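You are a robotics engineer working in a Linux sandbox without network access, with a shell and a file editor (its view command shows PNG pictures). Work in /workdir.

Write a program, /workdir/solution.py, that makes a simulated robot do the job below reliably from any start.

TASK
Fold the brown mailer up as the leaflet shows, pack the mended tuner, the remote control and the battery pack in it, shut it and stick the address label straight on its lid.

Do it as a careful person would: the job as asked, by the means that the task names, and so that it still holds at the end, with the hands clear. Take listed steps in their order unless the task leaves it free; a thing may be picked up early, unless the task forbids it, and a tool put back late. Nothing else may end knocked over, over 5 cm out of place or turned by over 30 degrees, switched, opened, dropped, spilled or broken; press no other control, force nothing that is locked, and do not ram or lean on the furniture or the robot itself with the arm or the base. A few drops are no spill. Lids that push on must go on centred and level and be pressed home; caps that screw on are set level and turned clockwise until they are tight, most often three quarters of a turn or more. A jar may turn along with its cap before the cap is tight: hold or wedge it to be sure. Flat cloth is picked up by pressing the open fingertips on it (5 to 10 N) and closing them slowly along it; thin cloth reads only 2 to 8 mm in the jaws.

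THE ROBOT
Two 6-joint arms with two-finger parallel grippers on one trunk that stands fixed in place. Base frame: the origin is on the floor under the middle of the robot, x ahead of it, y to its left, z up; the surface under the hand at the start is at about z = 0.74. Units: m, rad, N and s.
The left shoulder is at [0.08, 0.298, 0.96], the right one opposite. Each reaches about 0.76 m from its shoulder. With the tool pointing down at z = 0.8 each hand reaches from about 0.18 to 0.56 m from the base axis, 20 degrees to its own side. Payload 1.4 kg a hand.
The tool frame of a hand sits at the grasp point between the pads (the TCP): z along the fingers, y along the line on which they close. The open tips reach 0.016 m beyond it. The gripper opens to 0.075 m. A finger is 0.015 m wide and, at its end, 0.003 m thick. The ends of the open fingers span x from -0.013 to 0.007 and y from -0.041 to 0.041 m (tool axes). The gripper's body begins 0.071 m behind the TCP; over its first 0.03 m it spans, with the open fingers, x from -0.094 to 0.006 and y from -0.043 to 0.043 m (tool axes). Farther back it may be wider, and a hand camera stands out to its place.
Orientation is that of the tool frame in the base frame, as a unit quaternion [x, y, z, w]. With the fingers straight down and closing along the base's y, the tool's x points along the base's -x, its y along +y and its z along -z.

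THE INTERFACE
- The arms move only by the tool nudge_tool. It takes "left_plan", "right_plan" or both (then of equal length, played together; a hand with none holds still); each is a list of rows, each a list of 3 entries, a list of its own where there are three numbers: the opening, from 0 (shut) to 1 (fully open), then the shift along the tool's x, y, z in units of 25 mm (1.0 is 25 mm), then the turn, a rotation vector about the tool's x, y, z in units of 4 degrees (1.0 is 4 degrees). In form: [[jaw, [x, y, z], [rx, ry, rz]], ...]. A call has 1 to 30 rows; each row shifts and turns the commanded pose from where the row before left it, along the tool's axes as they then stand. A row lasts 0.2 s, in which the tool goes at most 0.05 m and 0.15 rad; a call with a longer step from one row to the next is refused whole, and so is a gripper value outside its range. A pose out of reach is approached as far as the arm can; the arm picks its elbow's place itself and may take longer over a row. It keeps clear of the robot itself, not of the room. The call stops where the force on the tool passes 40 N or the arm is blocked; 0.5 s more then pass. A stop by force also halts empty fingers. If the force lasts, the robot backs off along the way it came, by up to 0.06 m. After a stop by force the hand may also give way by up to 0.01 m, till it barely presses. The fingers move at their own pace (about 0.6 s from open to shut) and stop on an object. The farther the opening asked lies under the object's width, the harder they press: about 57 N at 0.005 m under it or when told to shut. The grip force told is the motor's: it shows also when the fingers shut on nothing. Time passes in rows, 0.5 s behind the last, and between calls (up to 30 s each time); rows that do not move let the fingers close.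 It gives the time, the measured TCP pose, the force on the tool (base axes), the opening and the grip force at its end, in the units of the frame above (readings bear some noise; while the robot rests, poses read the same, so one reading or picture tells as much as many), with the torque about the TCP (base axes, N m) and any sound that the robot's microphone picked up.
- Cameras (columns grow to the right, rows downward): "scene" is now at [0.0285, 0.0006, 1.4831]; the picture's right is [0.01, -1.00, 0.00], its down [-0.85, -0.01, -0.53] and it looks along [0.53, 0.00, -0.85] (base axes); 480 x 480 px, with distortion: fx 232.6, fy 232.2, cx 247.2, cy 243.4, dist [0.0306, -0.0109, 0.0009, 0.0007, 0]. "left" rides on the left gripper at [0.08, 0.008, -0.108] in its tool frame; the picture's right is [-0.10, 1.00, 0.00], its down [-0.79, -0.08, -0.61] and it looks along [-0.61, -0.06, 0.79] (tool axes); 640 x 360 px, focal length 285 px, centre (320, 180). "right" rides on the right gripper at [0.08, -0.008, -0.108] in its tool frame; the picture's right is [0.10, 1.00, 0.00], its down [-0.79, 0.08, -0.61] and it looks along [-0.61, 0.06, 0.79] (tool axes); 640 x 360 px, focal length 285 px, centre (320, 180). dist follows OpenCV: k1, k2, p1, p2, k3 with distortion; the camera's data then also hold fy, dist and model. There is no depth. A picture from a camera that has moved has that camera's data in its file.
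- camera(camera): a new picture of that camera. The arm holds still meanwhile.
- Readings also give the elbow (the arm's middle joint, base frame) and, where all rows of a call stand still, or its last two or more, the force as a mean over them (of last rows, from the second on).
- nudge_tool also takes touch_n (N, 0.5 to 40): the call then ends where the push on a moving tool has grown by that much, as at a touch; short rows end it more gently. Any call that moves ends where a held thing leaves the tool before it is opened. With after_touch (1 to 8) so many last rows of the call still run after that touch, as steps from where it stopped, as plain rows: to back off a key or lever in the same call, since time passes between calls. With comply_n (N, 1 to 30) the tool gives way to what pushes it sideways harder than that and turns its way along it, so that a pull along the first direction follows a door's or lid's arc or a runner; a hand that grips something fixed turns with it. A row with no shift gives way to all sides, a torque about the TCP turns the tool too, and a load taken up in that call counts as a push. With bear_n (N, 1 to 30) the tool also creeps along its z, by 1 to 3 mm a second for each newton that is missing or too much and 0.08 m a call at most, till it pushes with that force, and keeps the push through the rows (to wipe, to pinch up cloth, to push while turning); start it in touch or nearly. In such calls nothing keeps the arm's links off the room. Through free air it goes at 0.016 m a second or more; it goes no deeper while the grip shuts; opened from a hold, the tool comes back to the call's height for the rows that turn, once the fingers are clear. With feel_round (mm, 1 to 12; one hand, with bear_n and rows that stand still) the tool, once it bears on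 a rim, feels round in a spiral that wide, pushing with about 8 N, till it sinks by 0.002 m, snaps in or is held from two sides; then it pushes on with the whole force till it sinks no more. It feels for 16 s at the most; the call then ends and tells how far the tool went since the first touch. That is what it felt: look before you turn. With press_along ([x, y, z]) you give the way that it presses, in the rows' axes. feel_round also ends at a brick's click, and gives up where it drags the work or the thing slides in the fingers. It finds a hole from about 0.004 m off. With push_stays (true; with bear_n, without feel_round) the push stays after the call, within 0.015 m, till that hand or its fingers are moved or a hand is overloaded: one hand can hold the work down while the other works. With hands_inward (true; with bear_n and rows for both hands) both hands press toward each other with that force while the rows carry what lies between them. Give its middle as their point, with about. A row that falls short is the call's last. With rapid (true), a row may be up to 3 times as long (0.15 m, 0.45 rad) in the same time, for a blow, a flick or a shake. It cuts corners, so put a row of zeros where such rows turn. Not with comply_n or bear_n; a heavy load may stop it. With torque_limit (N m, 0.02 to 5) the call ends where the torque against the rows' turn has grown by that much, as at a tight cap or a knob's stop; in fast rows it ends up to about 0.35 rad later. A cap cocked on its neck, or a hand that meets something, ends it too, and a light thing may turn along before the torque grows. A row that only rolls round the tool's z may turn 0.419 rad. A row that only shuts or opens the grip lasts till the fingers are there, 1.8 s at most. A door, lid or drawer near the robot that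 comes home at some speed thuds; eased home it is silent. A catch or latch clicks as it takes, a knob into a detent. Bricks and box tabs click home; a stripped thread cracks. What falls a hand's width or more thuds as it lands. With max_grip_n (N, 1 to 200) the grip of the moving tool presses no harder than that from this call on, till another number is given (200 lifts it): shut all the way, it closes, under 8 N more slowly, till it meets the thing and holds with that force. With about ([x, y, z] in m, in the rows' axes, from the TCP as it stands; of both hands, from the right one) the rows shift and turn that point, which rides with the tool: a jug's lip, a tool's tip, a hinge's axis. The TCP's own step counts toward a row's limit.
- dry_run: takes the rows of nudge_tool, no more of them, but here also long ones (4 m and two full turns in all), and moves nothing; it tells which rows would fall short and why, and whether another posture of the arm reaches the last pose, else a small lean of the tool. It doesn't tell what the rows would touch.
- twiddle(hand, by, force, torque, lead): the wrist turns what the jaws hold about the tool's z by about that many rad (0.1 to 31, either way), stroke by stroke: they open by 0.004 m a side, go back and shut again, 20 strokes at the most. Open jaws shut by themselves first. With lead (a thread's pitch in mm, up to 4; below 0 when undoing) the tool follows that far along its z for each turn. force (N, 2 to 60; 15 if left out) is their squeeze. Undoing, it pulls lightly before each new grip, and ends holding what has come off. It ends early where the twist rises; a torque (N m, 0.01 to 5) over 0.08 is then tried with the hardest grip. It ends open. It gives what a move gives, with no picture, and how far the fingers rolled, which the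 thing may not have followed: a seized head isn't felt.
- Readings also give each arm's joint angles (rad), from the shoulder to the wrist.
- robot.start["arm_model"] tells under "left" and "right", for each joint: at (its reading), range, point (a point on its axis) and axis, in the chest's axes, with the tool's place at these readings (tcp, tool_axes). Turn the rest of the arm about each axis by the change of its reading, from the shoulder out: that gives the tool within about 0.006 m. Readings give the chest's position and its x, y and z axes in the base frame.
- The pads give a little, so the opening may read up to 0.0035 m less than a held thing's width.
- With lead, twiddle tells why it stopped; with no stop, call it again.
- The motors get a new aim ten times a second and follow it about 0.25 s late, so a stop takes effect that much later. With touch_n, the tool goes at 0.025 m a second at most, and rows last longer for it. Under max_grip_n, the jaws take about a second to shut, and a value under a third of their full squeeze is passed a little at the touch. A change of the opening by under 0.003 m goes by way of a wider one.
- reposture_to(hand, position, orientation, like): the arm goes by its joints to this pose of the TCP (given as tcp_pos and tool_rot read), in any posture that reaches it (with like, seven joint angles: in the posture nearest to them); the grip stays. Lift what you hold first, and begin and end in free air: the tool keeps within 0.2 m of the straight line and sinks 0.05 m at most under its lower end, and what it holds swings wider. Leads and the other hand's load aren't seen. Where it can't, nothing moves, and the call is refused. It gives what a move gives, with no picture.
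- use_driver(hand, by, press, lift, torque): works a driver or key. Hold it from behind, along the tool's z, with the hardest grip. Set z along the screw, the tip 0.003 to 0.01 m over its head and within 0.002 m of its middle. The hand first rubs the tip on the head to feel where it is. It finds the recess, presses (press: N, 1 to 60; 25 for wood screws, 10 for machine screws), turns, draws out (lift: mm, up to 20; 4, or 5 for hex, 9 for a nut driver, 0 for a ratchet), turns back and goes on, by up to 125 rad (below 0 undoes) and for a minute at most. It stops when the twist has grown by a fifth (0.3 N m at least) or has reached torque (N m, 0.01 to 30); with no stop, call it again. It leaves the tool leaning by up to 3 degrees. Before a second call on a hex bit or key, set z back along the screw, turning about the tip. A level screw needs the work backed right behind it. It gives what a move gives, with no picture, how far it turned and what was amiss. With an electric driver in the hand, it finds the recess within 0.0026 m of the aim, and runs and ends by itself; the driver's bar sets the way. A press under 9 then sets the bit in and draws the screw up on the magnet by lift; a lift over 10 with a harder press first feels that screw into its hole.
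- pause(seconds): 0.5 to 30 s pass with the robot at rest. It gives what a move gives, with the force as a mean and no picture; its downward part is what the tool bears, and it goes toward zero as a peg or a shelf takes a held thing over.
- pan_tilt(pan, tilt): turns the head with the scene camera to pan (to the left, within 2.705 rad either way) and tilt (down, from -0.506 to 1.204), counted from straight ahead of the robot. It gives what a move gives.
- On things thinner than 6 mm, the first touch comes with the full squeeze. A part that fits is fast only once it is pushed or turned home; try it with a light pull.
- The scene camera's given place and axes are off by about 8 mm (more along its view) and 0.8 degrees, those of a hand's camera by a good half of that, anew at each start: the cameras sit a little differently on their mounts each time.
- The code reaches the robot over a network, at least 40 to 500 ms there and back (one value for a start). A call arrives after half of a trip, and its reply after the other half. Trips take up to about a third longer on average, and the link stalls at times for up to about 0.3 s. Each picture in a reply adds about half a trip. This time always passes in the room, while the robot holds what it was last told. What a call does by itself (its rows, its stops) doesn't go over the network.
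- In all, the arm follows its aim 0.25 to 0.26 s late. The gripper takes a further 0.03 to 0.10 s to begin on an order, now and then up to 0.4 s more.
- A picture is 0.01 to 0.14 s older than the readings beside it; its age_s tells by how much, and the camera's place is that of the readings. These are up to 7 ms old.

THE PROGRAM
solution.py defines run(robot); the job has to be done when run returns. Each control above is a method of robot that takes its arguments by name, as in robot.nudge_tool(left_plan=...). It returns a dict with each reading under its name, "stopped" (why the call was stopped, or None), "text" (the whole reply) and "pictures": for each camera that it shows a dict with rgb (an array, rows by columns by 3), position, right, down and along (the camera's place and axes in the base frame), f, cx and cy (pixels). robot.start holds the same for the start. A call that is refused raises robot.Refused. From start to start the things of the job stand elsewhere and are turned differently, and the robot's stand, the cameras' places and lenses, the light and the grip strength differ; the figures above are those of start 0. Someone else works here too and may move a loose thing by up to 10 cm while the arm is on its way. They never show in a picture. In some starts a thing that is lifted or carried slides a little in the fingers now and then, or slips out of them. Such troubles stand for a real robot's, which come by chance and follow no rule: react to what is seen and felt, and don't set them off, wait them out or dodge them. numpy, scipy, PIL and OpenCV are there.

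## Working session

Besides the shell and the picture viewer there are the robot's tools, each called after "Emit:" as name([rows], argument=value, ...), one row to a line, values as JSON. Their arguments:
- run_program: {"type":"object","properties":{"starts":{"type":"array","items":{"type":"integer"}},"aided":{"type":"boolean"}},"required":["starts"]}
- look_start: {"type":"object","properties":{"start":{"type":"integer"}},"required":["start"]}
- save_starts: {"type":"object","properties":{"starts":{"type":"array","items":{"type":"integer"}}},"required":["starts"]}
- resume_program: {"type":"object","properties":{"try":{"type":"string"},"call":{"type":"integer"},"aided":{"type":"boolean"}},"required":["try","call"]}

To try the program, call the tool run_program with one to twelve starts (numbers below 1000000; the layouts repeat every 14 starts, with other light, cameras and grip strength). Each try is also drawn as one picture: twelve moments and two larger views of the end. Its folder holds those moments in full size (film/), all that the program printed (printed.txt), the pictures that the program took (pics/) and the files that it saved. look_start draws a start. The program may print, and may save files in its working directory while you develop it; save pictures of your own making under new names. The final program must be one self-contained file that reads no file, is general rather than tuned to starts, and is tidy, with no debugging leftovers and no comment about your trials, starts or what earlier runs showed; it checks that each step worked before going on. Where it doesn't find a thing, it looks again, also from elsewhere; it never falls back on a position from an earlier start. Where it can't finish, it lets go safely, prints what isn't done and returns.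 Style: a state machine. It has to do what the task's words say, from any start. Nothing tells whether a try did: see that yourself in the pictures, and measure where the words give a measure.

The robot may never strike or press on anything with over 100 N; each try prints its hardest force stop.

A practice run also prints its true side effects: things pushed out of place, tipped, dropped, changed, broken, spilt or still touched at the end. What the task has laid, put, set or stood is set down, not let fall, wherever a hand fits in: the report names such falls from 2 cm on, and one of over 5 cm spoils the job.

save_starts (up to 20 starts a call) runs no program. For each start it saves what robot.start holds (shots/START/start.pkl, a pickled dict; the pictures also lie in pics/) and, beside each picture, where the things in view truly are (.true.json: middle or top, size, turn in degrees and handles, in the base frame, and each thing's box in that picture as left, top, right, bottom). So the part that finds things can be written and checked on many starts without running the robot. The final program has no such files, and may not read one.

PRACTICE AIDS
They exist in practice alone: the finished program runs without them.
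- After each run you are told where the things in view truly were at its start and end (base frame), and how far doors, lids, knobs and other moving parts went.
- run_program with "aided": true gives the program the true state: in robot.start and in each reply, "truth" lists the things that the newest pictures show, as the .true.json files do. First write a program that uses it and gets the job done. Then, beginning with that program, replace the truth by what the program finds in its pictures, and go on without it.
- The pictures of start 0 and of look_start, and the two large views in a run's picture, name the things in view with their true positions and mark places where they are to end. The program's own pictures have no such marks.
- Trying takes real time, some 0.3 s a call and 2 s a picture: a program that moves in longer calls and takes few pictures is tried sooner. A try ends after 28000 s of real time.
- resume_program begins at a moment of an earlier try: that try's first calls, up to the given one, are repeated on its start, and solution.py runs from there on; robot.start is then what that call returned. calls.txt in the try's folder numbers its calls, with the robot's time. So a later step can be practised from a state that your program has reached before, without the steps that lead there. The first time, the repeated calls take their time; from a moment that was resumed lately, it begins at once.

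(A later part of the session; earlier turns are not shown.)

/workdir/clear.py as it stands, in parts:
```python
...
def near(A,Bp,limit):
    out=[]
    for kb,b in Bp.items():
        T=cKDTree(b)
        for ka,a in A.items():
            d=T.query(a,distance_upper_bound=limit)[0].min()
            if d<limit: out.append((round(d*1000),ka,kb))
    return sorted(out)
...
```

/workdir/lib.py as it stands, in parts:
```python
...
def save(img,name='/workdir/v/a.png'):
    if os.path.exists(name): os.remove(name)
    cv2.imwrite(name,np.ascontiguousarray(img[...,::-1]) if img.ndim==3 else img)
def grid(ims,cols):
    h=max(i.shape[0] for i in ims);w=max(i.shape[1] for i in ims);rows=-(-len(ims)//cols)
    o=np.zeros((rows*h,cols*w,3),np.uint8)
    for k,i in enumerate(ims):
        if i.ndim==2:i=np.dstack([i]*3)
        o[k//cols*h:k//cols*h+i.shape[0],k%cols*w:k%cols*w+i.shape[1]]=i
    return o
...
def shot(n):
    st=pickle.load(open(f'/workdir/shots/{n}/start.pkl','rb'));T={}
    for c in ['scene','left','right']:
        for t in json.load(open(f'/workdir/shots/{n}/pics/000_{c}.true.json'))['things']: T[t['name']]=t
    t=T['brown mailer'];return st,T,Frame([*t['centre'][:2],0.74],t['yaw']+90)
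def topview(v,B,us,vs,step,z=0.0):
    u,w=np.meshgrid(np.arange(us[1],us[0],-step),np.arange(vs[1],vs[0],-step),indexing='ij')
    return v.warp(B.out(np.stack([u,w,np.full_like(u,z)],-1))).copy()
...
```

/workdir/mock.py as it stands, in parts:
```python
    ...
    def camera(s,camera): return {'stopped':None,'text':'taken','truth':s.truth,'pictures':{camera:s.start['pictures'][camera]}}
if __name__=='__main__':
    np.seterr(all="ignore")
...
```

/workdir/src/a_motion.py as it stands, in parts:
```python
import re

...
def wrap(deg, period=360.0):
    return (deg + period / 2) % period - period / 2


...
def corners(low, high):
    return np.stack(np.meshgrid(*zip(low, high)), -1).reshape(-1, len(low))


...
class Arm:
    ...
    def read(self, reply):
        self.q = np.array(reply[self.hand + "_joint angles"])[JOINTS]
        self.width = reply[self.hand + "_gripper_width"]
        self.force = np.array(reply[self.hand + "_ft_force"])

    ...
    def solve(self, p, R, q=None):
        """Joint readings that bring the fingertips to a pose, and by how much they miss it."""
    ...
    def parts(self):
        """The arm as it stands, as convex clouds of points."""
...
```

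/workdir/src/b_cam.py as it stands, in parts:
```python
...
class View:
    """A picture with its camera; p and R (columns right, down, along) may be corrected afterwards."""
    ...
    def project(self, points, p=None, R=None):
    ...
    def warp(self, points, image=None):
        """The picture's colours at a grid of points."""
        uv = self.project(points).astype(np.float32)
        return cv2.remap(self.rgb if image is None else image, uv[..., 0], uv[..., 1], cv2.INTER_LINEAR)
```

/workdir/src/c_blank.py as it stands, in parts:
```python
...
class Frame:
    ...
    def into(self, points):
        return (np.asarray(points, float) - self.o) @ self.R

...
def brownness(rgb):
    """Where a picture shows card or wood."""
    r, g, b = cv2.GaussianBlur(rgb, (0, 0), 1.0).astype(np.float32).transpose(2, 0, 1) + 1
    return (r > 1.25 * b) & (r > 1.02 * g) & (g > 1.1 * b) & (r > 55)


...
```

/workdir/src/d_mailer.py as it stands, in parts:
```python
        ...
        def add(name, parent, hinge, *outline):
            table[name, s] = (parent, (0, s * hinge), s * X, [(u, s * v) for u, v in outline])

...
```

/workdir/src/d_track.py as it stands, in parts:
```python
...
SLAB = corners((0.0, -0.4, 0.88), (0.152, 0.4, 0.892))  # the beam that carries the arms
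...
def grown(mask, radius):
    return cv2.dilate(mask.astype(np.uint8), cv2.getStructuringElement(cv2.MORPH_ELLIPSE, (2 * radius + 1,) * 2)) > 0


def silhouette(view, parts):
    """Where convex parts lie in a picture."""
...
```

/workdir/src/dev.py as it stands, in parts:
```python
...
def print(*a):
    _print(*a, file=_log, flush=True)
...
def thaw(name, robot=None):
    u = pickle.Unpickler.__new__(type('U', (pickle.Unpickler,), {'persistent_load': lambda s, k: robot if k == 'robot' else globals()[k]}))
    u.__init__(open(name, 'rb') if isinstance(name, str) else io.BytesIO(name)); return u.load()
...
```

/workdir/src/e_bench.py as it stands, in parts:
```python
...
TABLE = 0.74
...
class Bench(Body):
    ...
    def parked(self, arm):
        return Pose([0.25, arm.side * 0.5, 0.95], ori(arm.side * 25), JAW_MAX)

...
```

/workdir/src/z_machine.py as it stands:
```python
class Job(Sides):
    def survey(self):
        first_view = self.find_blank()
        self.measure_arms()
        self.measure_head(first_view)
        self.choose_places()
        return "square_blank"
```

View /workdir/v/a.png

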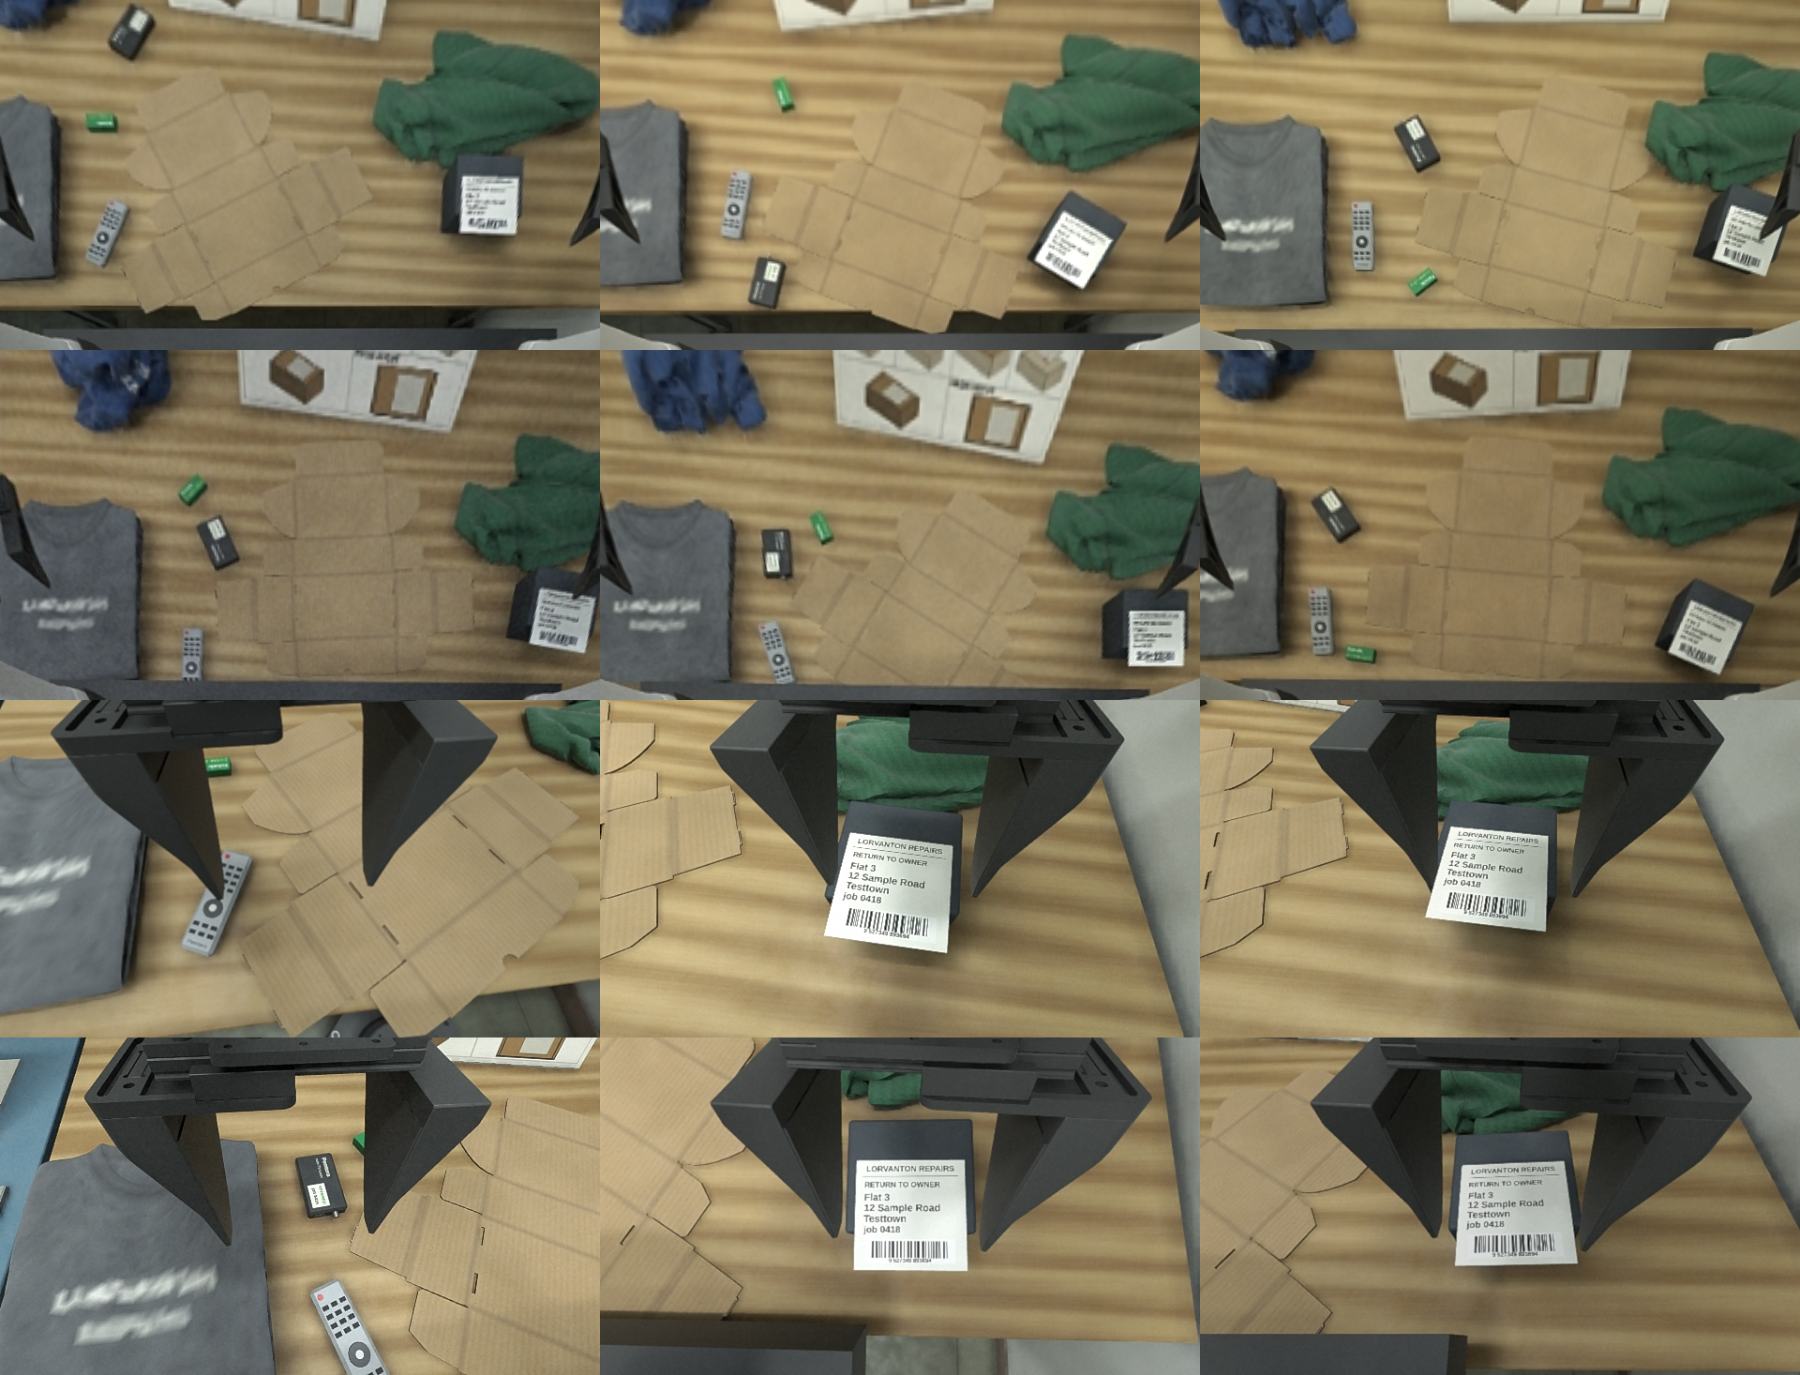

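```bash
cd /workdir; cat > src/d_wares.py <<'E'


# ---------------------------------------------------------------- the goods and the label in pictures

Thing = namedtuple("Thing", "name length width height colour")
TUNER = Thing("mended tuner", 0.099, 0.054, 0.018, "black")
REMOTE = Thing("remote control", 0.132, 0.04, 0.016, "grey")
BATTERY = Thing("battery pack", 0.026, 0.054, 0.016, "green")  # each is gripped across its width
LABEL = Thing("address label", 0.1, 0.1, 0.0, "white")


def colour_layers(view):
    """For each colour 1 where a picture shows it, -1 where it does not and 0 where that is open. Solid is all but wood and card."""
    r, g, b = cv2.GaussianBlur(view.rgb.astype(np.float32), (0, 0), 0.7).transpose(2, 0, 1)
    brown, warmth, light = brownness(view.rgb), (r - b) / (r + b + 20), r + g + b
    solid = np.clip(2.5 - 5 * warmth / np.median(np.r_[warmth[brown], 0.27]), -1, 1)
    light = light / np.median(np.r_[light[brown], 350])
    green = g > 1.2 * np.maximum(r, b) + 5
    shown = {"solid": 1, "green": 2.0 * green - 1, "white": np.clip(4 * light - 3.6, -1, 1),
             "black": np.select([green, light < 0.62, light > 1.2], [-1, 1, 0.5], 0),
             "grey": np.select([green, light < 0.62, light > 1.7], [-1, 0, 0], 1)}
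    return {colour: (np.minimum(solid, layer) * ~view.robot).astype(np.float32) for colour, layer in shown.items()}


def grid_round(frame, reach, step):
    n = int(reach / step)
    return frame.out(np.mgrid[-n:n + 1, -n:n + 1, 0:1].T[0] * step)


def outside_by(frame, thing, points):
    """How far points lie outside a thing's outline."""
    return (np.abs(frame.into(points)[..., :2]) - [thing.length / 2, thing.width / 2]).max(-1)


def find_thing(view, thing, near, reach, turn=90):
    """A thing's frame, within a reach and a turn of a frame on its level, and how well it matches there (up to 2)."""
    layers = colour_layers(view)
    radius = np.hypot(thing.length, thing.width) / 2 + 0.018
    for step, turns in ((0.003, np.arange(-turn, turn + 1, 5)), (0.001, np.arange(-5, 5.1, 0.5))):
        points, cells = grid_round(near, reach + radius, step), grid_round(Frame(np.zeros(3), 0), radius, step)
        own, around = [np.minimum(view.warp(points, layers[colour]), view.warp(points + thing.height * Z, layers[colour]))
                       for colour in (thing.colour, "solid" if thing.height else thing.colour)]
        found = []
        for by in turns:
            out = outside_by(Frame(np.zeros(3), by), thing, cells).astype(np.float32)
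            inner, ring = np.clip(-out / 0.005, 0, 1), np.clip(1 - np.abs(out / 0.005 - 1), 0, 1)
            score = cv2.matchTemplate(own, inner / inner.sum(), cv2.TM_CCORR) - cv2.matchTemplate(around, ring / ring.sum(), cv2.TM_CCORR)
            i, j = np.add(np.unravel_index(score.argmax(), score.shape), len(cells) // 2)
            found.append((Frame(points[i, j], near.yaw + by), score.max()))
        (near, match), reach = max(found, key=lambda one: one[1]), 0.006
    return near, match
E
sed -i 's/^import re$/import re\nfrom collections import namedtuple/' src/a_motion.py
cat > ti.py <<'E'
from lib import *
cv2.setNumThreads(1)
def tf(tr,T):
    t=tr[T.name];return Frame([*t['centre'][:2],TABLE+(0.075 if T is LABEL else 0)],t['yaw']+(0 if T is TUNER else 90))
def rep(v,T,tr,near,reach,turn=90):
    t0=time.time();F,m=find_thing(v,T,near,reach,turn);t0=time.time()-t0;G=tf(tr,T)
    keep=v.robot.copy();pts=G.out(corners((-T.length/2-.004,-T.width/2-.004,0),(T.length/2+.004,T.width/2+.004,T.height)));v.robot=v.robot|silhouette(v,[pts])
    m2=find_thing(v,T,near,reach,turn)[1];v.robot=keep
    return f'{T.name[:3]} %.2f/%.2f (%.0f,%.0f,%.1f)'%(m,m2,*(F.o-G.o)[:2]*1e3,wrap(F.yaw-G.yaw,90 if T is LABEL else 180))
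if __name__=='__main__':
  for n in (14,15,17,21,22,27):
    j,V,tr=thaw(f'/workdir/runs/090_start{n}/survey.pkl');t0=time.time()
    print(n,*[rep(V['scene'],T,tr,Frame([0.5,0,TABLE+(0.075 if T is LABEL else 0)],0),0.55) for T in (TUNER,REMOTE,BATTERY,LABEL)],round((time.time()-t0)/8,2))
    print('   ',*[rep(V['hands'][1 if T is LABEL else 0 if tf(tr,T).o[0]<0.45 else 2],T,tr,tf(tr,T),0.1) for T in (TUNER,REMOTE,BATTERY,LABEL)])
E
python3 ti.py
```

```text
Traceback (most recent call last):
  File "/workdir/ti.py", line 13, in <module>
    print(n,*[rep(V['scene'],T,tr,Frame([0.5,0,TABLE+(0.075 if T is LABEL else 0)],0),0.55) for T in (TUNER,REMOTE,BATTERY,LABEL)],round((time.time()-t0)/8,2))
              ~~~^^^^^^^^^^^^^^^^^^^^^^^^^^^^^^^^^^^^^^^^^^^^^^^^^^^^^^^^^^^^^^^^^^^^^^^^^^
  File "/workdir/ti.py", line 6, in rep
    t0=time.time();F,m=find_thing(v,T,near,reach,turn);t0=time.time()-t0;G=tf(tr,T)
                       ~~~~~~~~~~^^^^^^^^^^^^^^^^^^^^^
  File "src", line 907, in find_thing
  File "src", line 892, in colour_layers
AttributeError: 'View' object has no attribute 'robot'
```

```bash
cd /workdir; python3 - <<'E'
s=open('ti.py').read()
s=s.replace(";t0=time.time()\n    print(n",""";t0=time.time()
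    for v in V['hands']+[V['scene']]:
        for a in j.both:
            P=j.parked(a);a.q=v.q if getattr(v,'arm',0) is a else a.solve(P.p,P.R)[0]
        v.robot=grown(silhouette(v,[SLAB]+j.left.parts()+j.right.parts()),8 if isinstance(v,HandView) else 3)&(v.rgb[...,0]<1.5*v.rgb[...,2]+10)
    print(n""")
open('ti.py','w').write(s)
E
python3 ti.py
```

```text
14 men 1.04/1.04 (50,-394,25.5) rem 1.82/1.12 (3,1,-1.0) bat 1.61/0.62 (5,2,-1.0) add 1.64/1.14 (5,2,0.0) 0.32
    men 0.72/0.57 (4,10,-3.5) rem 1.07/0.76 (-5,2,-1.0) bat 0.57/0.57 (-28,-9,-40.0) add 1.72/0.46 (-2,2,0.0)
15 men 1.15/1.03 (-7,-1,-2.0) rem 1.80/1.12 (-5,-3,0.0) bat 1.54/0.83 (-3,-3,-4.0) add 1.60/1.13 (-3,-7,1.0) 0.32
    men 0.91/0.91 (-68,-95,-76.5) rem 1.57/0.79 (11,1,1.0) bat 1.43/0.66 (26,-2,0.0) add 1.52/0.46 (6,-12,2.5)
17 men 1.17/1.05 (12,14,2.0) rem 1.84/1.13 (7,14,1.0) bat 1.82/0.97 (6,12,0.5) add 1.62/1.14 (7,10,-2.0) 0.29
    men 0.95/0.51 (8,-2,5.0) rem 1.71/0.98 (-1,1,2.0) bat 1.59/0.65 (3,-1,5.0) add 1.70/0.50 (-8,-10,-1.5)
21 men 1.28/1.03 (-1,-11,1.0) rem 1.37/1.19 (5,-10,-1.0) bat 1.67/0.60 (2,-12,0.5) add 1.65/1.12 (-4,-9,0.0) 0.27
    men 1.45/0.59 (5,-0,-6.5) rem 1.18/0.45 (14,7,-5.0) bat 0.77/0.57 (20,-5,-2.5) add 1.68/0.50 (3,1,-2.5)
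22 men 1.12/1.04 (-2,3,1.0) rem 1.56/1.10 (-0,6,-0.5) bat 1.71/0.59 (-5,3,-1.0) add 1.63/1.10 (-17,13,-1.5) 0.34
    men 1.41/0.57 (-4,4,2.5) rem 1.37/0.68 (2,-2,3.5) bat 1.46/0.63 (3,0,2.5) add 1.69/0.48 (-3,-9,6.0)
27 men 1.13/1.01 (7,1,0.0) rem 1.84/1.11 (5,2,-1.0) bat 1.80/0.81 (4,2,-0.5) add 1.77/1.12 (-2,-4,-0.5) 0.27
    men 1.55/0.62 (-1,-3,0.0) rem 1.74/0.74 (-5,-3,0.0) bat 1.46/0.60 (-4,-7,0.0) add 1.60/0.47 (0,-4,-2.0)
```

```bash
cd /workdir; sed -i 's|(r - b) / (r + b + 20)|(r - b) / (r + b + 100)|; s|warmth\[brown\], 0.27|warmth[brown], 0.25|' src/d_wares.py
cat > /tmp/t3.py <<'E'
import sys; sys.path.insert(0,'/workdir')
from ti import *
ims=[]
for n in (14,15,21,27):
    j,V,tr=thaw(f'/workdir/runs/090_start{n}/survey.pkl');v=V['scene'];v.robot=np.zeros(v.rgb.shape[:2],bool);L=colour_layers(v)
    for T in (TUNER,REMOTE):
        x,y=v.project(tf(tr,T).o).astype(int);c=lambda im:cv2.resize(im[y-25:y+25,x-25:x+25],None,fx=4,fy=4,interpolation=0)
        ims+=[c(v.rgb),c((L['solid']*127+128).astype(np.uint8)),c((L['black']*127+128).astype(np.uint8)),c((L['grey']*127+128).astype(np.uint8))]
save(grid(ims,8))
E
python3 /tmp/t3.py
```

```text
(no output)
```

View /workdir/v/a.png

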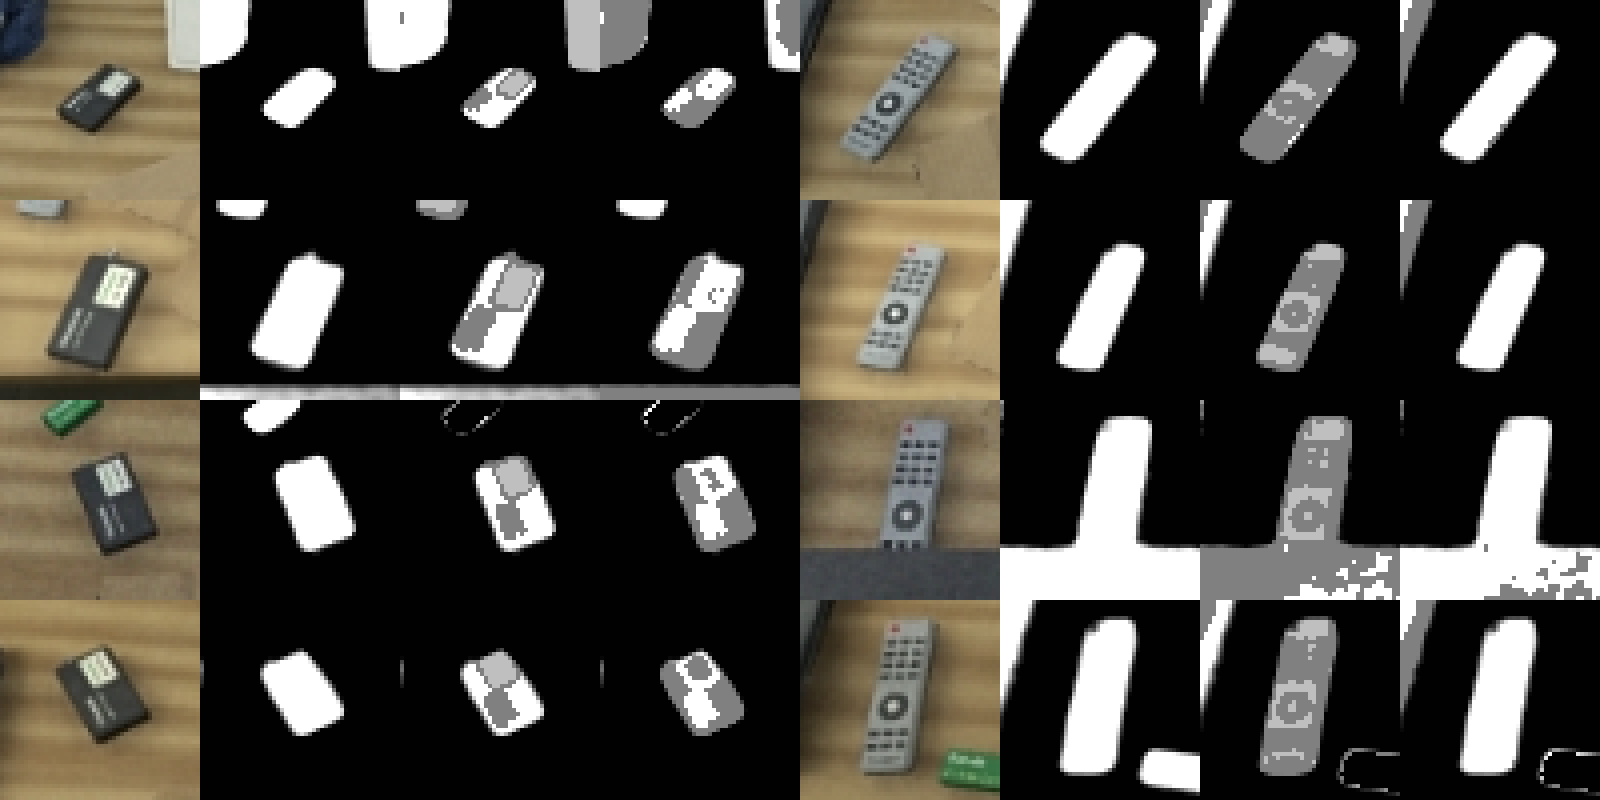

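```bash
cd /workdir; python3 - <<'E'
s=open('src/d_wares.py').read()
a=s.index('    green = g >'); b=s.index('    return {colour:')
s=s[:a]+'''    green = np.sign(g - 1.2 * np.maximum(r, b) - 5)
    shown = {"solid": 1, "green": green, "grey": -green, "white": np.clip(4 * light - 3.6, -1, 1)}
'''+s[b:]
s=s.replace('"black")','"grey")')
open('src/d_wares.py','w').write(s)
s=open('ti.py').read()
s=s.replace("keep=v.robot.copy();","keep=v.rgb.copy();").replace("v.robot=v.robot|silhouette(v,[pts])","v.rgb=v.rgb.copy();v.rgb[grown(silhouette(v,[pts]),6)&~v.robot]=(150,115,70)").replace("v.robot=keep","v.rgb=keep")
open('ti.py','w').write(s)
E
python3 ti.py
```

```text
14 men 1.36/1.36 (51,-394,25.5) rem 1.83/1.17 (3,1,-0.5) bat 1.61/0.36 (5,2,-1.0) add 1.64/1.14 (5,2,0.0) 0.3
    men 0.82/0.55 (4,10,-2.0) rem 1.18/1.02 (-5,2,-1.0) bat 0.57/0.57 (-28,-9,-40.0) add 1.72/0.38 (-2,2,0.0)
15 men 1.67/1.47 (-8,-1,-1.0) rem 1.80/1.23 (-6,-3,0.0) bat 1.59/0.79 (-4,-3,-4.0) add 1.60/1.13 (-3,-7,1.0) 0.28
    men 1.66/1.03 (13,4,0.0) rem 1.85/0.98 (10,1,1.0) bat 1.42/0.61 (26,-1,0.0) add 1.51/0.46 (5,-13,2.5)
17 men 1.62/1.50 (10,13,2.0) rem 1.88/1.11 (7,14,1.0) bat 1.83/0.94 (6,11,0.5) add 1.62/1.14 (7,10,-2.0) 0.26
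    men 1.21/0.56 (7,-2,3.5) rem 1.96/1.20 (-1,1,2.0) bat 1.60/0.51 (3,-1,5.0) add 1.70/0.43 (-8,-10,-1.5)
21 men 1.72/1.40 (-1,-12,1.0) rem 1.36/1.19 (5,-10,-1.5) bat 1.67/0.39 (1,-12,0.5) add 1.65/1.12 (-4,-9,0.0) 0.3
    men 1.92/0.35 (5,-0,-6.5) rem 1.28/0.40 (14,7,-5.0) bat 0.77/0.59 (20,-5,-2.5) add 1.68/0.44 (3,1,-2.5)
22 men 1.62/1.43 (-2,2,-0.5) rem 1.56/1.11 (-1,5,0.0) bat 1.72/0.47 (-6,2,-1.0) add 1.63/1.09 (-17,13,-1.5) 0.31
    men 1.75/0.96 (-4,4,2.5) rem 1.47/0.96 (2,-2,3.5) bat 1.46/0.64 (3,0,2.5) add 1.69/0.44 (-3,-9,6.0)
27 men 1.57/1.45 (6,-0,0.0) rem 1.84/1.13 (4,1,-1.0) bat 1.81/0.74 (4,1,-0.5) add 1.77/1.12 (-2,-4,-0.5) 0.31
    men 1.82/0.91 (-1,-3,0.0) rem 1.90/0.90 (-5,-4,0.0) bat 1.45/0.37 (-4,-7,0.0) add 1.60/0.42 (0,-4,-2.0)
```

```bash
cd /workdir; python3 - <<'E'
s=open('src/d_wares.py').read()
s=s.replace('''"grey": -green, "white": np.clip(4 * light - 3.6, -1, 1)}''','''"white": np.clip(4 * light - 3.6, -1, 1),
             "grey": np.minimum(-green, np.where(light > 0.6, 1, 0.3)), "black": np.minimum(-green, np.where(light < 1, 1, 0.3))}''')
s=s.replace('0.018, "grey")','0.018, "black")')
open('src/d_wares.py','w').write(s)
E
python3 ti.py | cut -c1-75
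cat > /tmp/t4.py <<'E'
import sys; sys.path.insert(0,'/workdir')
from ti import *
ims=[]
for n in (2,4,5,6,9,10,11,12):
    st,T,B=shot(n);v=View(st['pictures']['scene'])
    im=topview(v,Frame([0,0,TABLE],0),(0.15,0.85),(-0.55,0.6),0.0025);cv2.putText(im,str(n),(5,20),0,0.7,(255,0,0),2);ims.append(im)
save(grid(ims,4))
E
python3 /tmp/t4.py
```

```text
14 men 1.19/1.08 (3,3,2.0) rem 1.83/1.14 (3,1,-0.5) bat 1.61/0.36 (5,2,-1.0
    men 0.81/0.55 (4,10,-2.0) rem 1.13/0.81 (-5,2,-1.0) bat 0.57/0.57 (-28,
15 men 1.47/1.07 (-8,-1,-1.0) rem 1.80/1.13 (-6,-3,0.0) bat 1.59/0.79 (-4,-
    men 1.47/1.03 (13,4,0.0) rem 1.66/0.85 (10,1,1.0) bat 1.42/0.61 (26,-1,
17 men 1.44/1.07 (10,13,2.0) rem 1.86/1.11 (7,14,1.0) bat 1.83/0.94 (6,11,0
    men 1.11/0.56 (6,-1,5.0) rem 1.81/1.10 (-1,1,2.0) bat 1.60/0.51 (3,-1,5
21 men 1.54/1.06 (-1,-12,1.0) rem 1.36/1.19 (5,-10,-1.5) bat 1.67/0.39 (1,-
    men 1.67/0.35 (4,1,-6.5) rem 1.22/0.40 (14,7,-5.0) bat 0.77/0.59 (20,-5
22 men 1.44/1.04 (-2,2,-0.5) rem 1.56/1.11 (-1,5,0.0) bat 1.72/0.47 (-6,2,-
    men 1.53/0.96 (-4,4,2.5) rem 1.40/0.85 (2,-2,3.5) bat 1.46/0.64 (3,0,2.
27 men 1.38/1.09 (6,-0,0.0) rem 1.84/1.09 (4,1,-1.0) bat 1.81/0.74 (4,1,-0.
    men 1.65/0.91 (-1,-3,0.0) rem 1.78/0.74 (-5,-4,0.0) bat 1.45/0.37 (-4,-
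```

View /workdir/v/a.png

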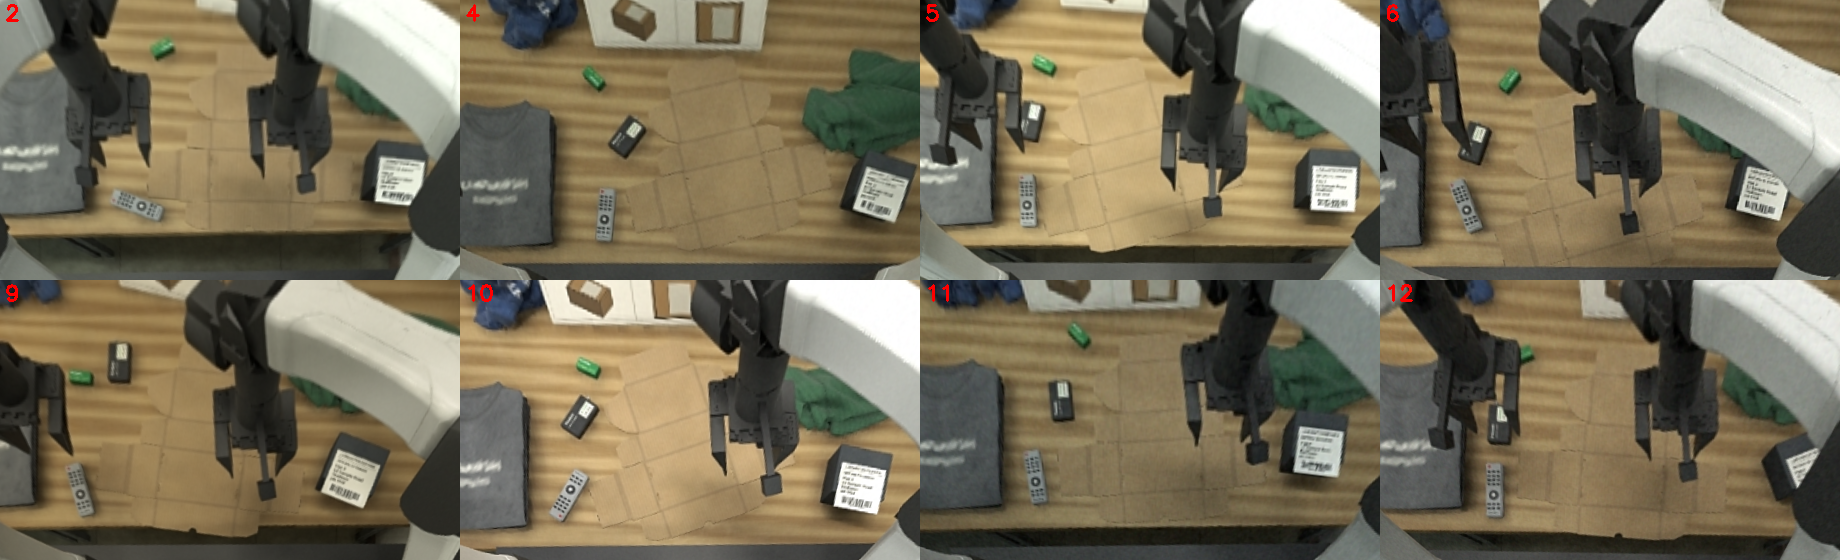

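```bash
cd /workdir; for r in 064 065 068; do echo $r; cut -c1-150 runs/${r}_start12/log.txt | head -24; done
```

```text
064
#273 594s pinch 0.0022 0.0022: box(443,2,742) y0 t0 Lid=2 T=-1 rbe=90 lt=82 li=97 ro=90 rt=89 ri=91 lw=1 B~86 | l(71,126,139)e(-0,0,-4)r(0,0,0)F(-1,1,
#275 602s twisted: box(444,2,742) y0 t0 Lid=7 T=-2 rbe=90 lt=82 li=97 ro=90 rt=89 ri=91 lw=125 rw=19 B~88 | l(39,73,142)e(2,0,-1)r(-0,-0,0)F(-3,5,3) r
#277 611s twisted: box(443,2,741) y0 t0 Lid=7 T=-1 rbe=90 lt=82 li=97 ro=90 rt=89 ri=91 lw=67 rw=124 B~88 | l(36,105,139)e(1,-1,-3)r(-0,-0,-0)F(5,-3,1
   !! miss right 0.0025 [-0.1147  0.796   1.426   1.1997  0.1627 -1.9595]
#281 621s off: box(444,1,741) y0 t0 Lid=3 T=-1 rfe=90 rbe=90 lt=82 ro=90 rt=89 ri=91 lw=62 rw=61 B~87 | l(71,117,253)e(-1,0,-6)r(1,1,-0)F(-7,-2,-3) r(
#283 625s pinch 0.0022: box(443,1,742) y0 t0 Lid=6 T=-2 rfe=90 rbe=90 lt=82 ro=90 rt=89 ri=91 lw=62 rw=61 B~87 | l(71,64,224)e(3,0,-6)r(0,0,0)F(9,1,2)
#285 631s tuck: box(442,2,741) y-1 t0 Lid=10 T=82 rfe=90 rbe=90 lt=82 li=97 ro=90 rt=89 ri=91 rw=61 | l(35,65,199)e(-2,1,-2)r(-0,0,-0)F(0,1,5) r(47,-1
#289 639s off: box(440,2,741) y0 t0 Lid=4 rfe=90 rbe=90 lt=82 li=97 ro=90 rt=89 ri=91 lw=62 rw=61 B~87 | l(42,169,144)e(-2,-0,-6)r(1,1,-0)F(-6,-3,0) r
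#292 644s cups: box(442,1,742) y0 t0 T=38 rbe=90 lt=82 li=97 ro=90 rt=89 ri=91 lw=98 rw=100 B~84 | l(52,90,142)e(11,20,-4)r(1,-0,3)F(4,11,-0) r(52,-89
#293 646s lid20: box(440,1,741) y0 t0 Lid=12 rfe=90 rbe=90 lt=82 li=97 ro=90 rt=89 ri=91 lw=99 rw=103 | l(36,90,137)e(12,20,-6)r(1,0,4)F(6,10,-1) r(35
#294 648s lid38: box(440,1,741) y0 t0 Lid=16 rfe=90 rbe=90 lt=82 li=97 ro=90 rt=88 ri=91 lw=102 rw=111 | l(22,90,128)e(17,20,2)r(1,-2,4)F(2,11,5) r(21
#295 650s lid55: box(438,0,741) y0 t0 rfe=90 rbe=90 lt=82 li=97 ro=90 rt=88 ri=91 lw=91 rw=100 B~91 | l(-15,67,98)e(-8,-3,-9)r(0,2,-1)F(-1,3,4) r(-15,
   !! miss right 0.0036 [-0.0795  0.5364  2.4785 -0.6551  0.1349 -1.7651]
#297 652s free: box(438,0,741) y0 t0 Lid=2 rfe=90 rbe=90 lt=82 li=97 ro=90 rt=88 ri=91 lw=60 rw=60 B~92 | l(-7,150,104)e(1,0,-2)r(0,0,-0)F(1,0,-2) r(-
065
#292 644s cups: box(432,4,741) y-1 t0 Lid=6 T=38 lo=90 lt=82 li=97 ro=90 rt=89 ri=91 lw=128 rw=124 B~87 | l(46,69,146)e(-1,-1,-3)r(-1,0,-0)F(5,4,-2) r
#293 646s lid20: box(417,5,741) y-1 t0 Lid=14 T=38 lo=90 lt=82 li=97 ro=90 rt=88 ri=91 lw=131 rw=128 | l(15,65,139)e(-10,-5,-1)r(-1,1,-2)F(3,2,-0) r(1
#294 648s lid38: box(417,5,741) y-1 t0 Lid=33 rfe=90 lo=90 lt=82 li=97 ro=90 rt=88 ri=91 lw=132 rw=130 | l(-3,64,122)e(-11,-6,-2)r(-1,1,-2)F(1,1,3) r(
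#295 650s lid55: box(417,5,741) y-1 t0 lfe=90 rfe=90 lo=90 lt=82 li=97 ro=90 rt=88 ri=91 lw=132 rw=130 | l(-16,64,103)e(-12,-6,-3)r(-1,1,-3)F(1,2,4) r
#298 653s free: box(416,5,741) y-2 t0 lfe=90 rfe=90 lo=90 lt=82 li=97 ro=90 rt=88 ri=91 lw=85 rw=85 | l(-4,151,104)e(0,1,-1)r(0,0,0)F(0,0,-2) r(-3,-15
068
   !! miss right 0.0064 [-0.2833 -0.1351  2.0292  1.0491  1.3308 -0.4213]
{'name': 'address label', 'centre': [0.358, -0.433, 0.815], 'size': [0.1, 0.1, 0.0], 'yaw': -68.0, 'tilt': 0, 'foot_top_z': [0.814, 0.816]} {'name': '
   !! miss right 0.0307 [-0.8702  0.5631  1.7456  1.1267  0.8741 -1.9595]
```

```bash
cd /workdir; python3 - <<'E'
s=open('src/d_wares.py').read()
s=s.replace('''    light = light / np.median''','''    patches = ndimage.label((solid < 0) | view.robot)[0]
    solid[np.bincount(patches.ravel())[patches] < 0.004 * solid.size] = 1  # brown print is no wood
    light = light / np.median''')
open('src/d_wares.py','w').write(s)
E
python3 ti.py | cut -c1-105 | grep -v '^ '; cat clear.py
```

```text
14 men 1.19/1.08 (3,3,2.0) rem 1.83/0.98 (3,1,-0.5) bat 1.61/0.36 (5,2,-1.0) add 1.64/0.96 (5,2,0.0) 0.34
15 men 1.47/1.07 (-8,-1,-1.0) rem 1.80/1.13 (-6,-3,0.0) bat 1.59/0.79 (-4,-3,-4.0) add 1.60/0.98 (-3,-7,1
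17 men 1.44/1.07 (10,13,2.0) rem 1.86/0.98 (7,14,1.0) bat 1.83/0.94 (6,11,0.5) add 1.62/1.03 (7,10,-2.0) 
21 men 1.54/1.06 (-1,-12,1.0) rem 1.36/0.97 (5,-10,-1.5) bat 1.67/0.39 (1,-12,0.5) add 1.65/1.03 (-4,-9,0
22 men 1.44/1.04 (-2,2,-0.5) rem 1.56/0.97 (-1,5,0.0) bat 1.72/0.47 (-6,2,-1.0) add 1.63/0.97 (-17,13,-1.
27 men 1.38/1.09 (6,-0,0.0) rem 1.84/0.94 (4,1,-1.0) bat 1.81/0.74 (4,1,-0.5) add 1.77/1.06 (-2,-4,-0.5) 
"""offline clearance tool"""
from lib import *
from scipy.spatial import cKDTree
def fill(poly,step):
    poly=np.array(poly,float);lo,hi=poly.min(0),poly.max(0)
    g=np.stack(np.meshgrid(np.arange(lo[0],hi[0]+1e-9,step),np.arange(lo[1],hi[1]+1e-9,step)),-1).reshape(-1,2)
    c=(poly*1e4).astype(np.float32)
    g=g[[cv2.pointPolygonTest(c,(float(a*1e4),float(b*1e4)),False)>=0 for a,b in g]]
    e=[np.linspace(a,b,int(np.linalg.norm(b-a)/step*1.5)+2) for a,b in zip(poly,np.roll(poly,-1,0))]
    return np.vstack([g]+e)
def boxpts(lo,hi,step=0.006):
    ax=[np.linspace(a,b,max(2,int((b-a)/step)+1)) for a,b in zip(lo,hi)]
    g=np.stack(np.meshgrid(*ax),-1).reshape(-1,3)
    return g[(np.isclose(g,lo)|np.isclose(g,hi)).any(1)]
def cyl(a,b,r,step=0.007):
    a,b=np.array(a,float),np.array(b,float);w=unit(b-a);e=unit(np.cross(w,[0.3,0.5,0.81]));f=np.cross(w,e)
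    t=np.linspace(0,2*np.pi,max(4,int(2*np.pi*r/step)),endpoint=False);ring=np.outer(np.cos(t),e)+np.outer(np.sin(t),f)
    return np.vstack([p+r*ring for p in np.linspace(a,b,int(np.linalg.norm(b-a)/step)+2)]+[p+k*r*ring for p in (a,b) for k in (0.33,0.66)])
_F=fill(np.array([(6,0),(-6,0),(-40,37),(-60,51),(-94,62),(-94,75),(6,75)])/1000,0.003)
def handparts(jaw):
    o={}
    for s,n in ((1,'f+'),(-1,'f-')):
        o[n]=np.vstack([np.c_[_F[:,0],s*(jaw/2+k*(0.003+0.27*_F[:,1])),-_F[:,1]] for k in (0,0.5,1)])
    o['plate']=boxpts((-0.094,-0.043,-0.1),(0.006,0.043,-0.075))
    o['motor']=cyl((-0.044,0,-0.1),(-0.044,0,-0.215),0.029)
    o['cam']=np.vstack([boxpts((0.07,-0.02,-0.15),(0.102,0.02,-0.118)),cyl((-0.015,0,-0.138),(0.07,0,-0.138),0.004)])
    return o
def armparts(arm,q,jaw):
    p,R,J=arm.true_fk(q);o={k:p+v@R.T for k,v in handparts(jaw).items()}
    Rr,t=np.eye(3),np.zeros(3);pts=[];qq=q+arm.offset
    for i in range(6):
        pt=Rr@arm.points[i]+t;pts.append(pt);Rr=Rr@expm(arm.axes[i]*(qq[i]-arm.q0[i]));t=pt-Rr@arm.points[i]
    w=p+R@vec(-0.044,0,-0.185);a4=J[3:,3];p4=pts[3]+a4*(a4@(w-pts[3]));p3=pts[2]+a4*(a4@(w-pts[2]));d=unit(p4-w)
    o['wrist']=np.vstack([cyl(w+0.03*d,p4,0.03),cyl(p4-0.035*a4,p4+0.035*a4,0.033)]);o['fore']=cyl(p4,p3,0.03,0.012);o['knob']=cyl(w+arm.side*0.04*J[3:,4],w+arm.side*0.095*J[3:,4],0.032)
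    return o
_P={k:np.c_[f,np.full(len(f),CARD/2)] for k,v in PANELS.items() for f in [fill(v[3][:,:2],0.003)]}
def boxparts(B,folds): return {(k if isinstance(k,str) else k[0]+'+-'[k[1]<0]):B.out(folded(k,folds,v)) for k,v in _P.items()}
def near(A,Bp,limit):
    out=[]
    for kb,b in Bp.items():
        T=cKDTree(b)
        for ka,a in A.items():
            d=T.query(a,distance_upper_bound=limit)[0].min()
            if d<limit: out.append((round(d*1000),ka,kb))
    return sorted(out)
def report(tag,B,folds,key,limit=0.012,skip=()):
    parts={};s=tag;W=[]
    for arm,pose in key.items():
        q,miss=arm.solve(pose.p,pose.R)
        if miss>0.002:
            for q0 in ([0,.55,1.5,.9,1.57,0],[0,.8,1.7,-.5,1.57,0]):
                q2,m2=arm.solve(pose.p,pose.R,np.array(q0,float))
                if m2<miss-0.001:q,miss=q2,m2;s+=' JUMP'
        arm.q_goal=q;A=parts[arm]=armparts(arm,q,pose.jaw)
        s+=f' | {arm.hand[0]} q{np.degrees(q).round().astype(int)}'+(f' MISS{miss*1000:.0f}' if miss>0.002 else '')
        s+=''.join(f' {a}/{b}:{d}' for d,a,b in near(A,boxparts(B,folds),limit) if not(a[0]=='f' and a!='fore' and b in skip))
        for k,v in A.items():
            z=v[:,2].min()-TABLE
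            if z<(0.025 if k not in('f+','f-') else -0.001): s+=f' {k}/table:{z*1000:.0f}'
        w=pose.p+pose.R@vec(-0.044,0,-0.185);c=pose.p+pose.R@vec(0.085,0,-0.135);W.append((w,c))
        if w[0]<0.26: s+=f' wrist@{w[0]*1000:.0f},{w[2]*1000:.0f}'
        if c[0]<0.21: s+=f' cam@{c[0]*1000:.0f},{c[2]*1000:.0f}'
    if len(parts)==2:
        n=near(*parts.values(),0.03);N=np.linalg.norm
        if N(W[0][0]-W[1][0])<0.19: s+=f' ww{N(W[0][0]-W[1][0])*1000:.0f}'
        cw=min(N(W[0][0]-W[1][1]),N(W[0][1]-W[1][0]))
        if cw<0.13: s+=f' cw{cw*1000:.0f}'
        if n:s+=f' || hands {n[0]}'
    print(s)
def nominal():
    st=pickle.load(open('/workdir/shots/12/start.pkl','rb'));return Arm(st,'left'),Arm(st,'right')
def on(B,panel,folds,p,R,jaw=0.003):
    Rp,t=placement(panel,folds);return Pose(B.out(Rp@vec(*p)+t),B.R@Rp@R,jaw)

def obstacles(n):
    T=shot(n)[1];O={}
    for k in ('mended tuner','remote control','battery pack'):
        if k in T: t=T[k];O[k.split()[0]]=(Frame(t['centre'],t['yaw']),vec(*t['size'])/2)
    t=T['address label'];F=Frame([*t['centre'][:2],0.7775],t['yaw']+90)
    O['feeder']=(Frame(F.out([0.021,0,0]),F.yaw),vec(0.071,0.06,0.0375))
    O['table']=(Frame([0.7,0,0.64],0),vec(0.58,1,0.1))
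    return O
def room(parts,O,limit=0.015):
    out=[]
    for kb,(F,h) in O.items():
        for ka,p in parts.items():
            if kb=='table' and ka in('f+','f-'): continue
            d=np.abs(F.into(p))-h;d=(np.linalg.norm(np.maximum(d,0),axis=1)+np.minimum(d.max(1),0)).min()
            if d<limit: out.append((round(d*1000),ka,kb))
    return sorted(out)
```

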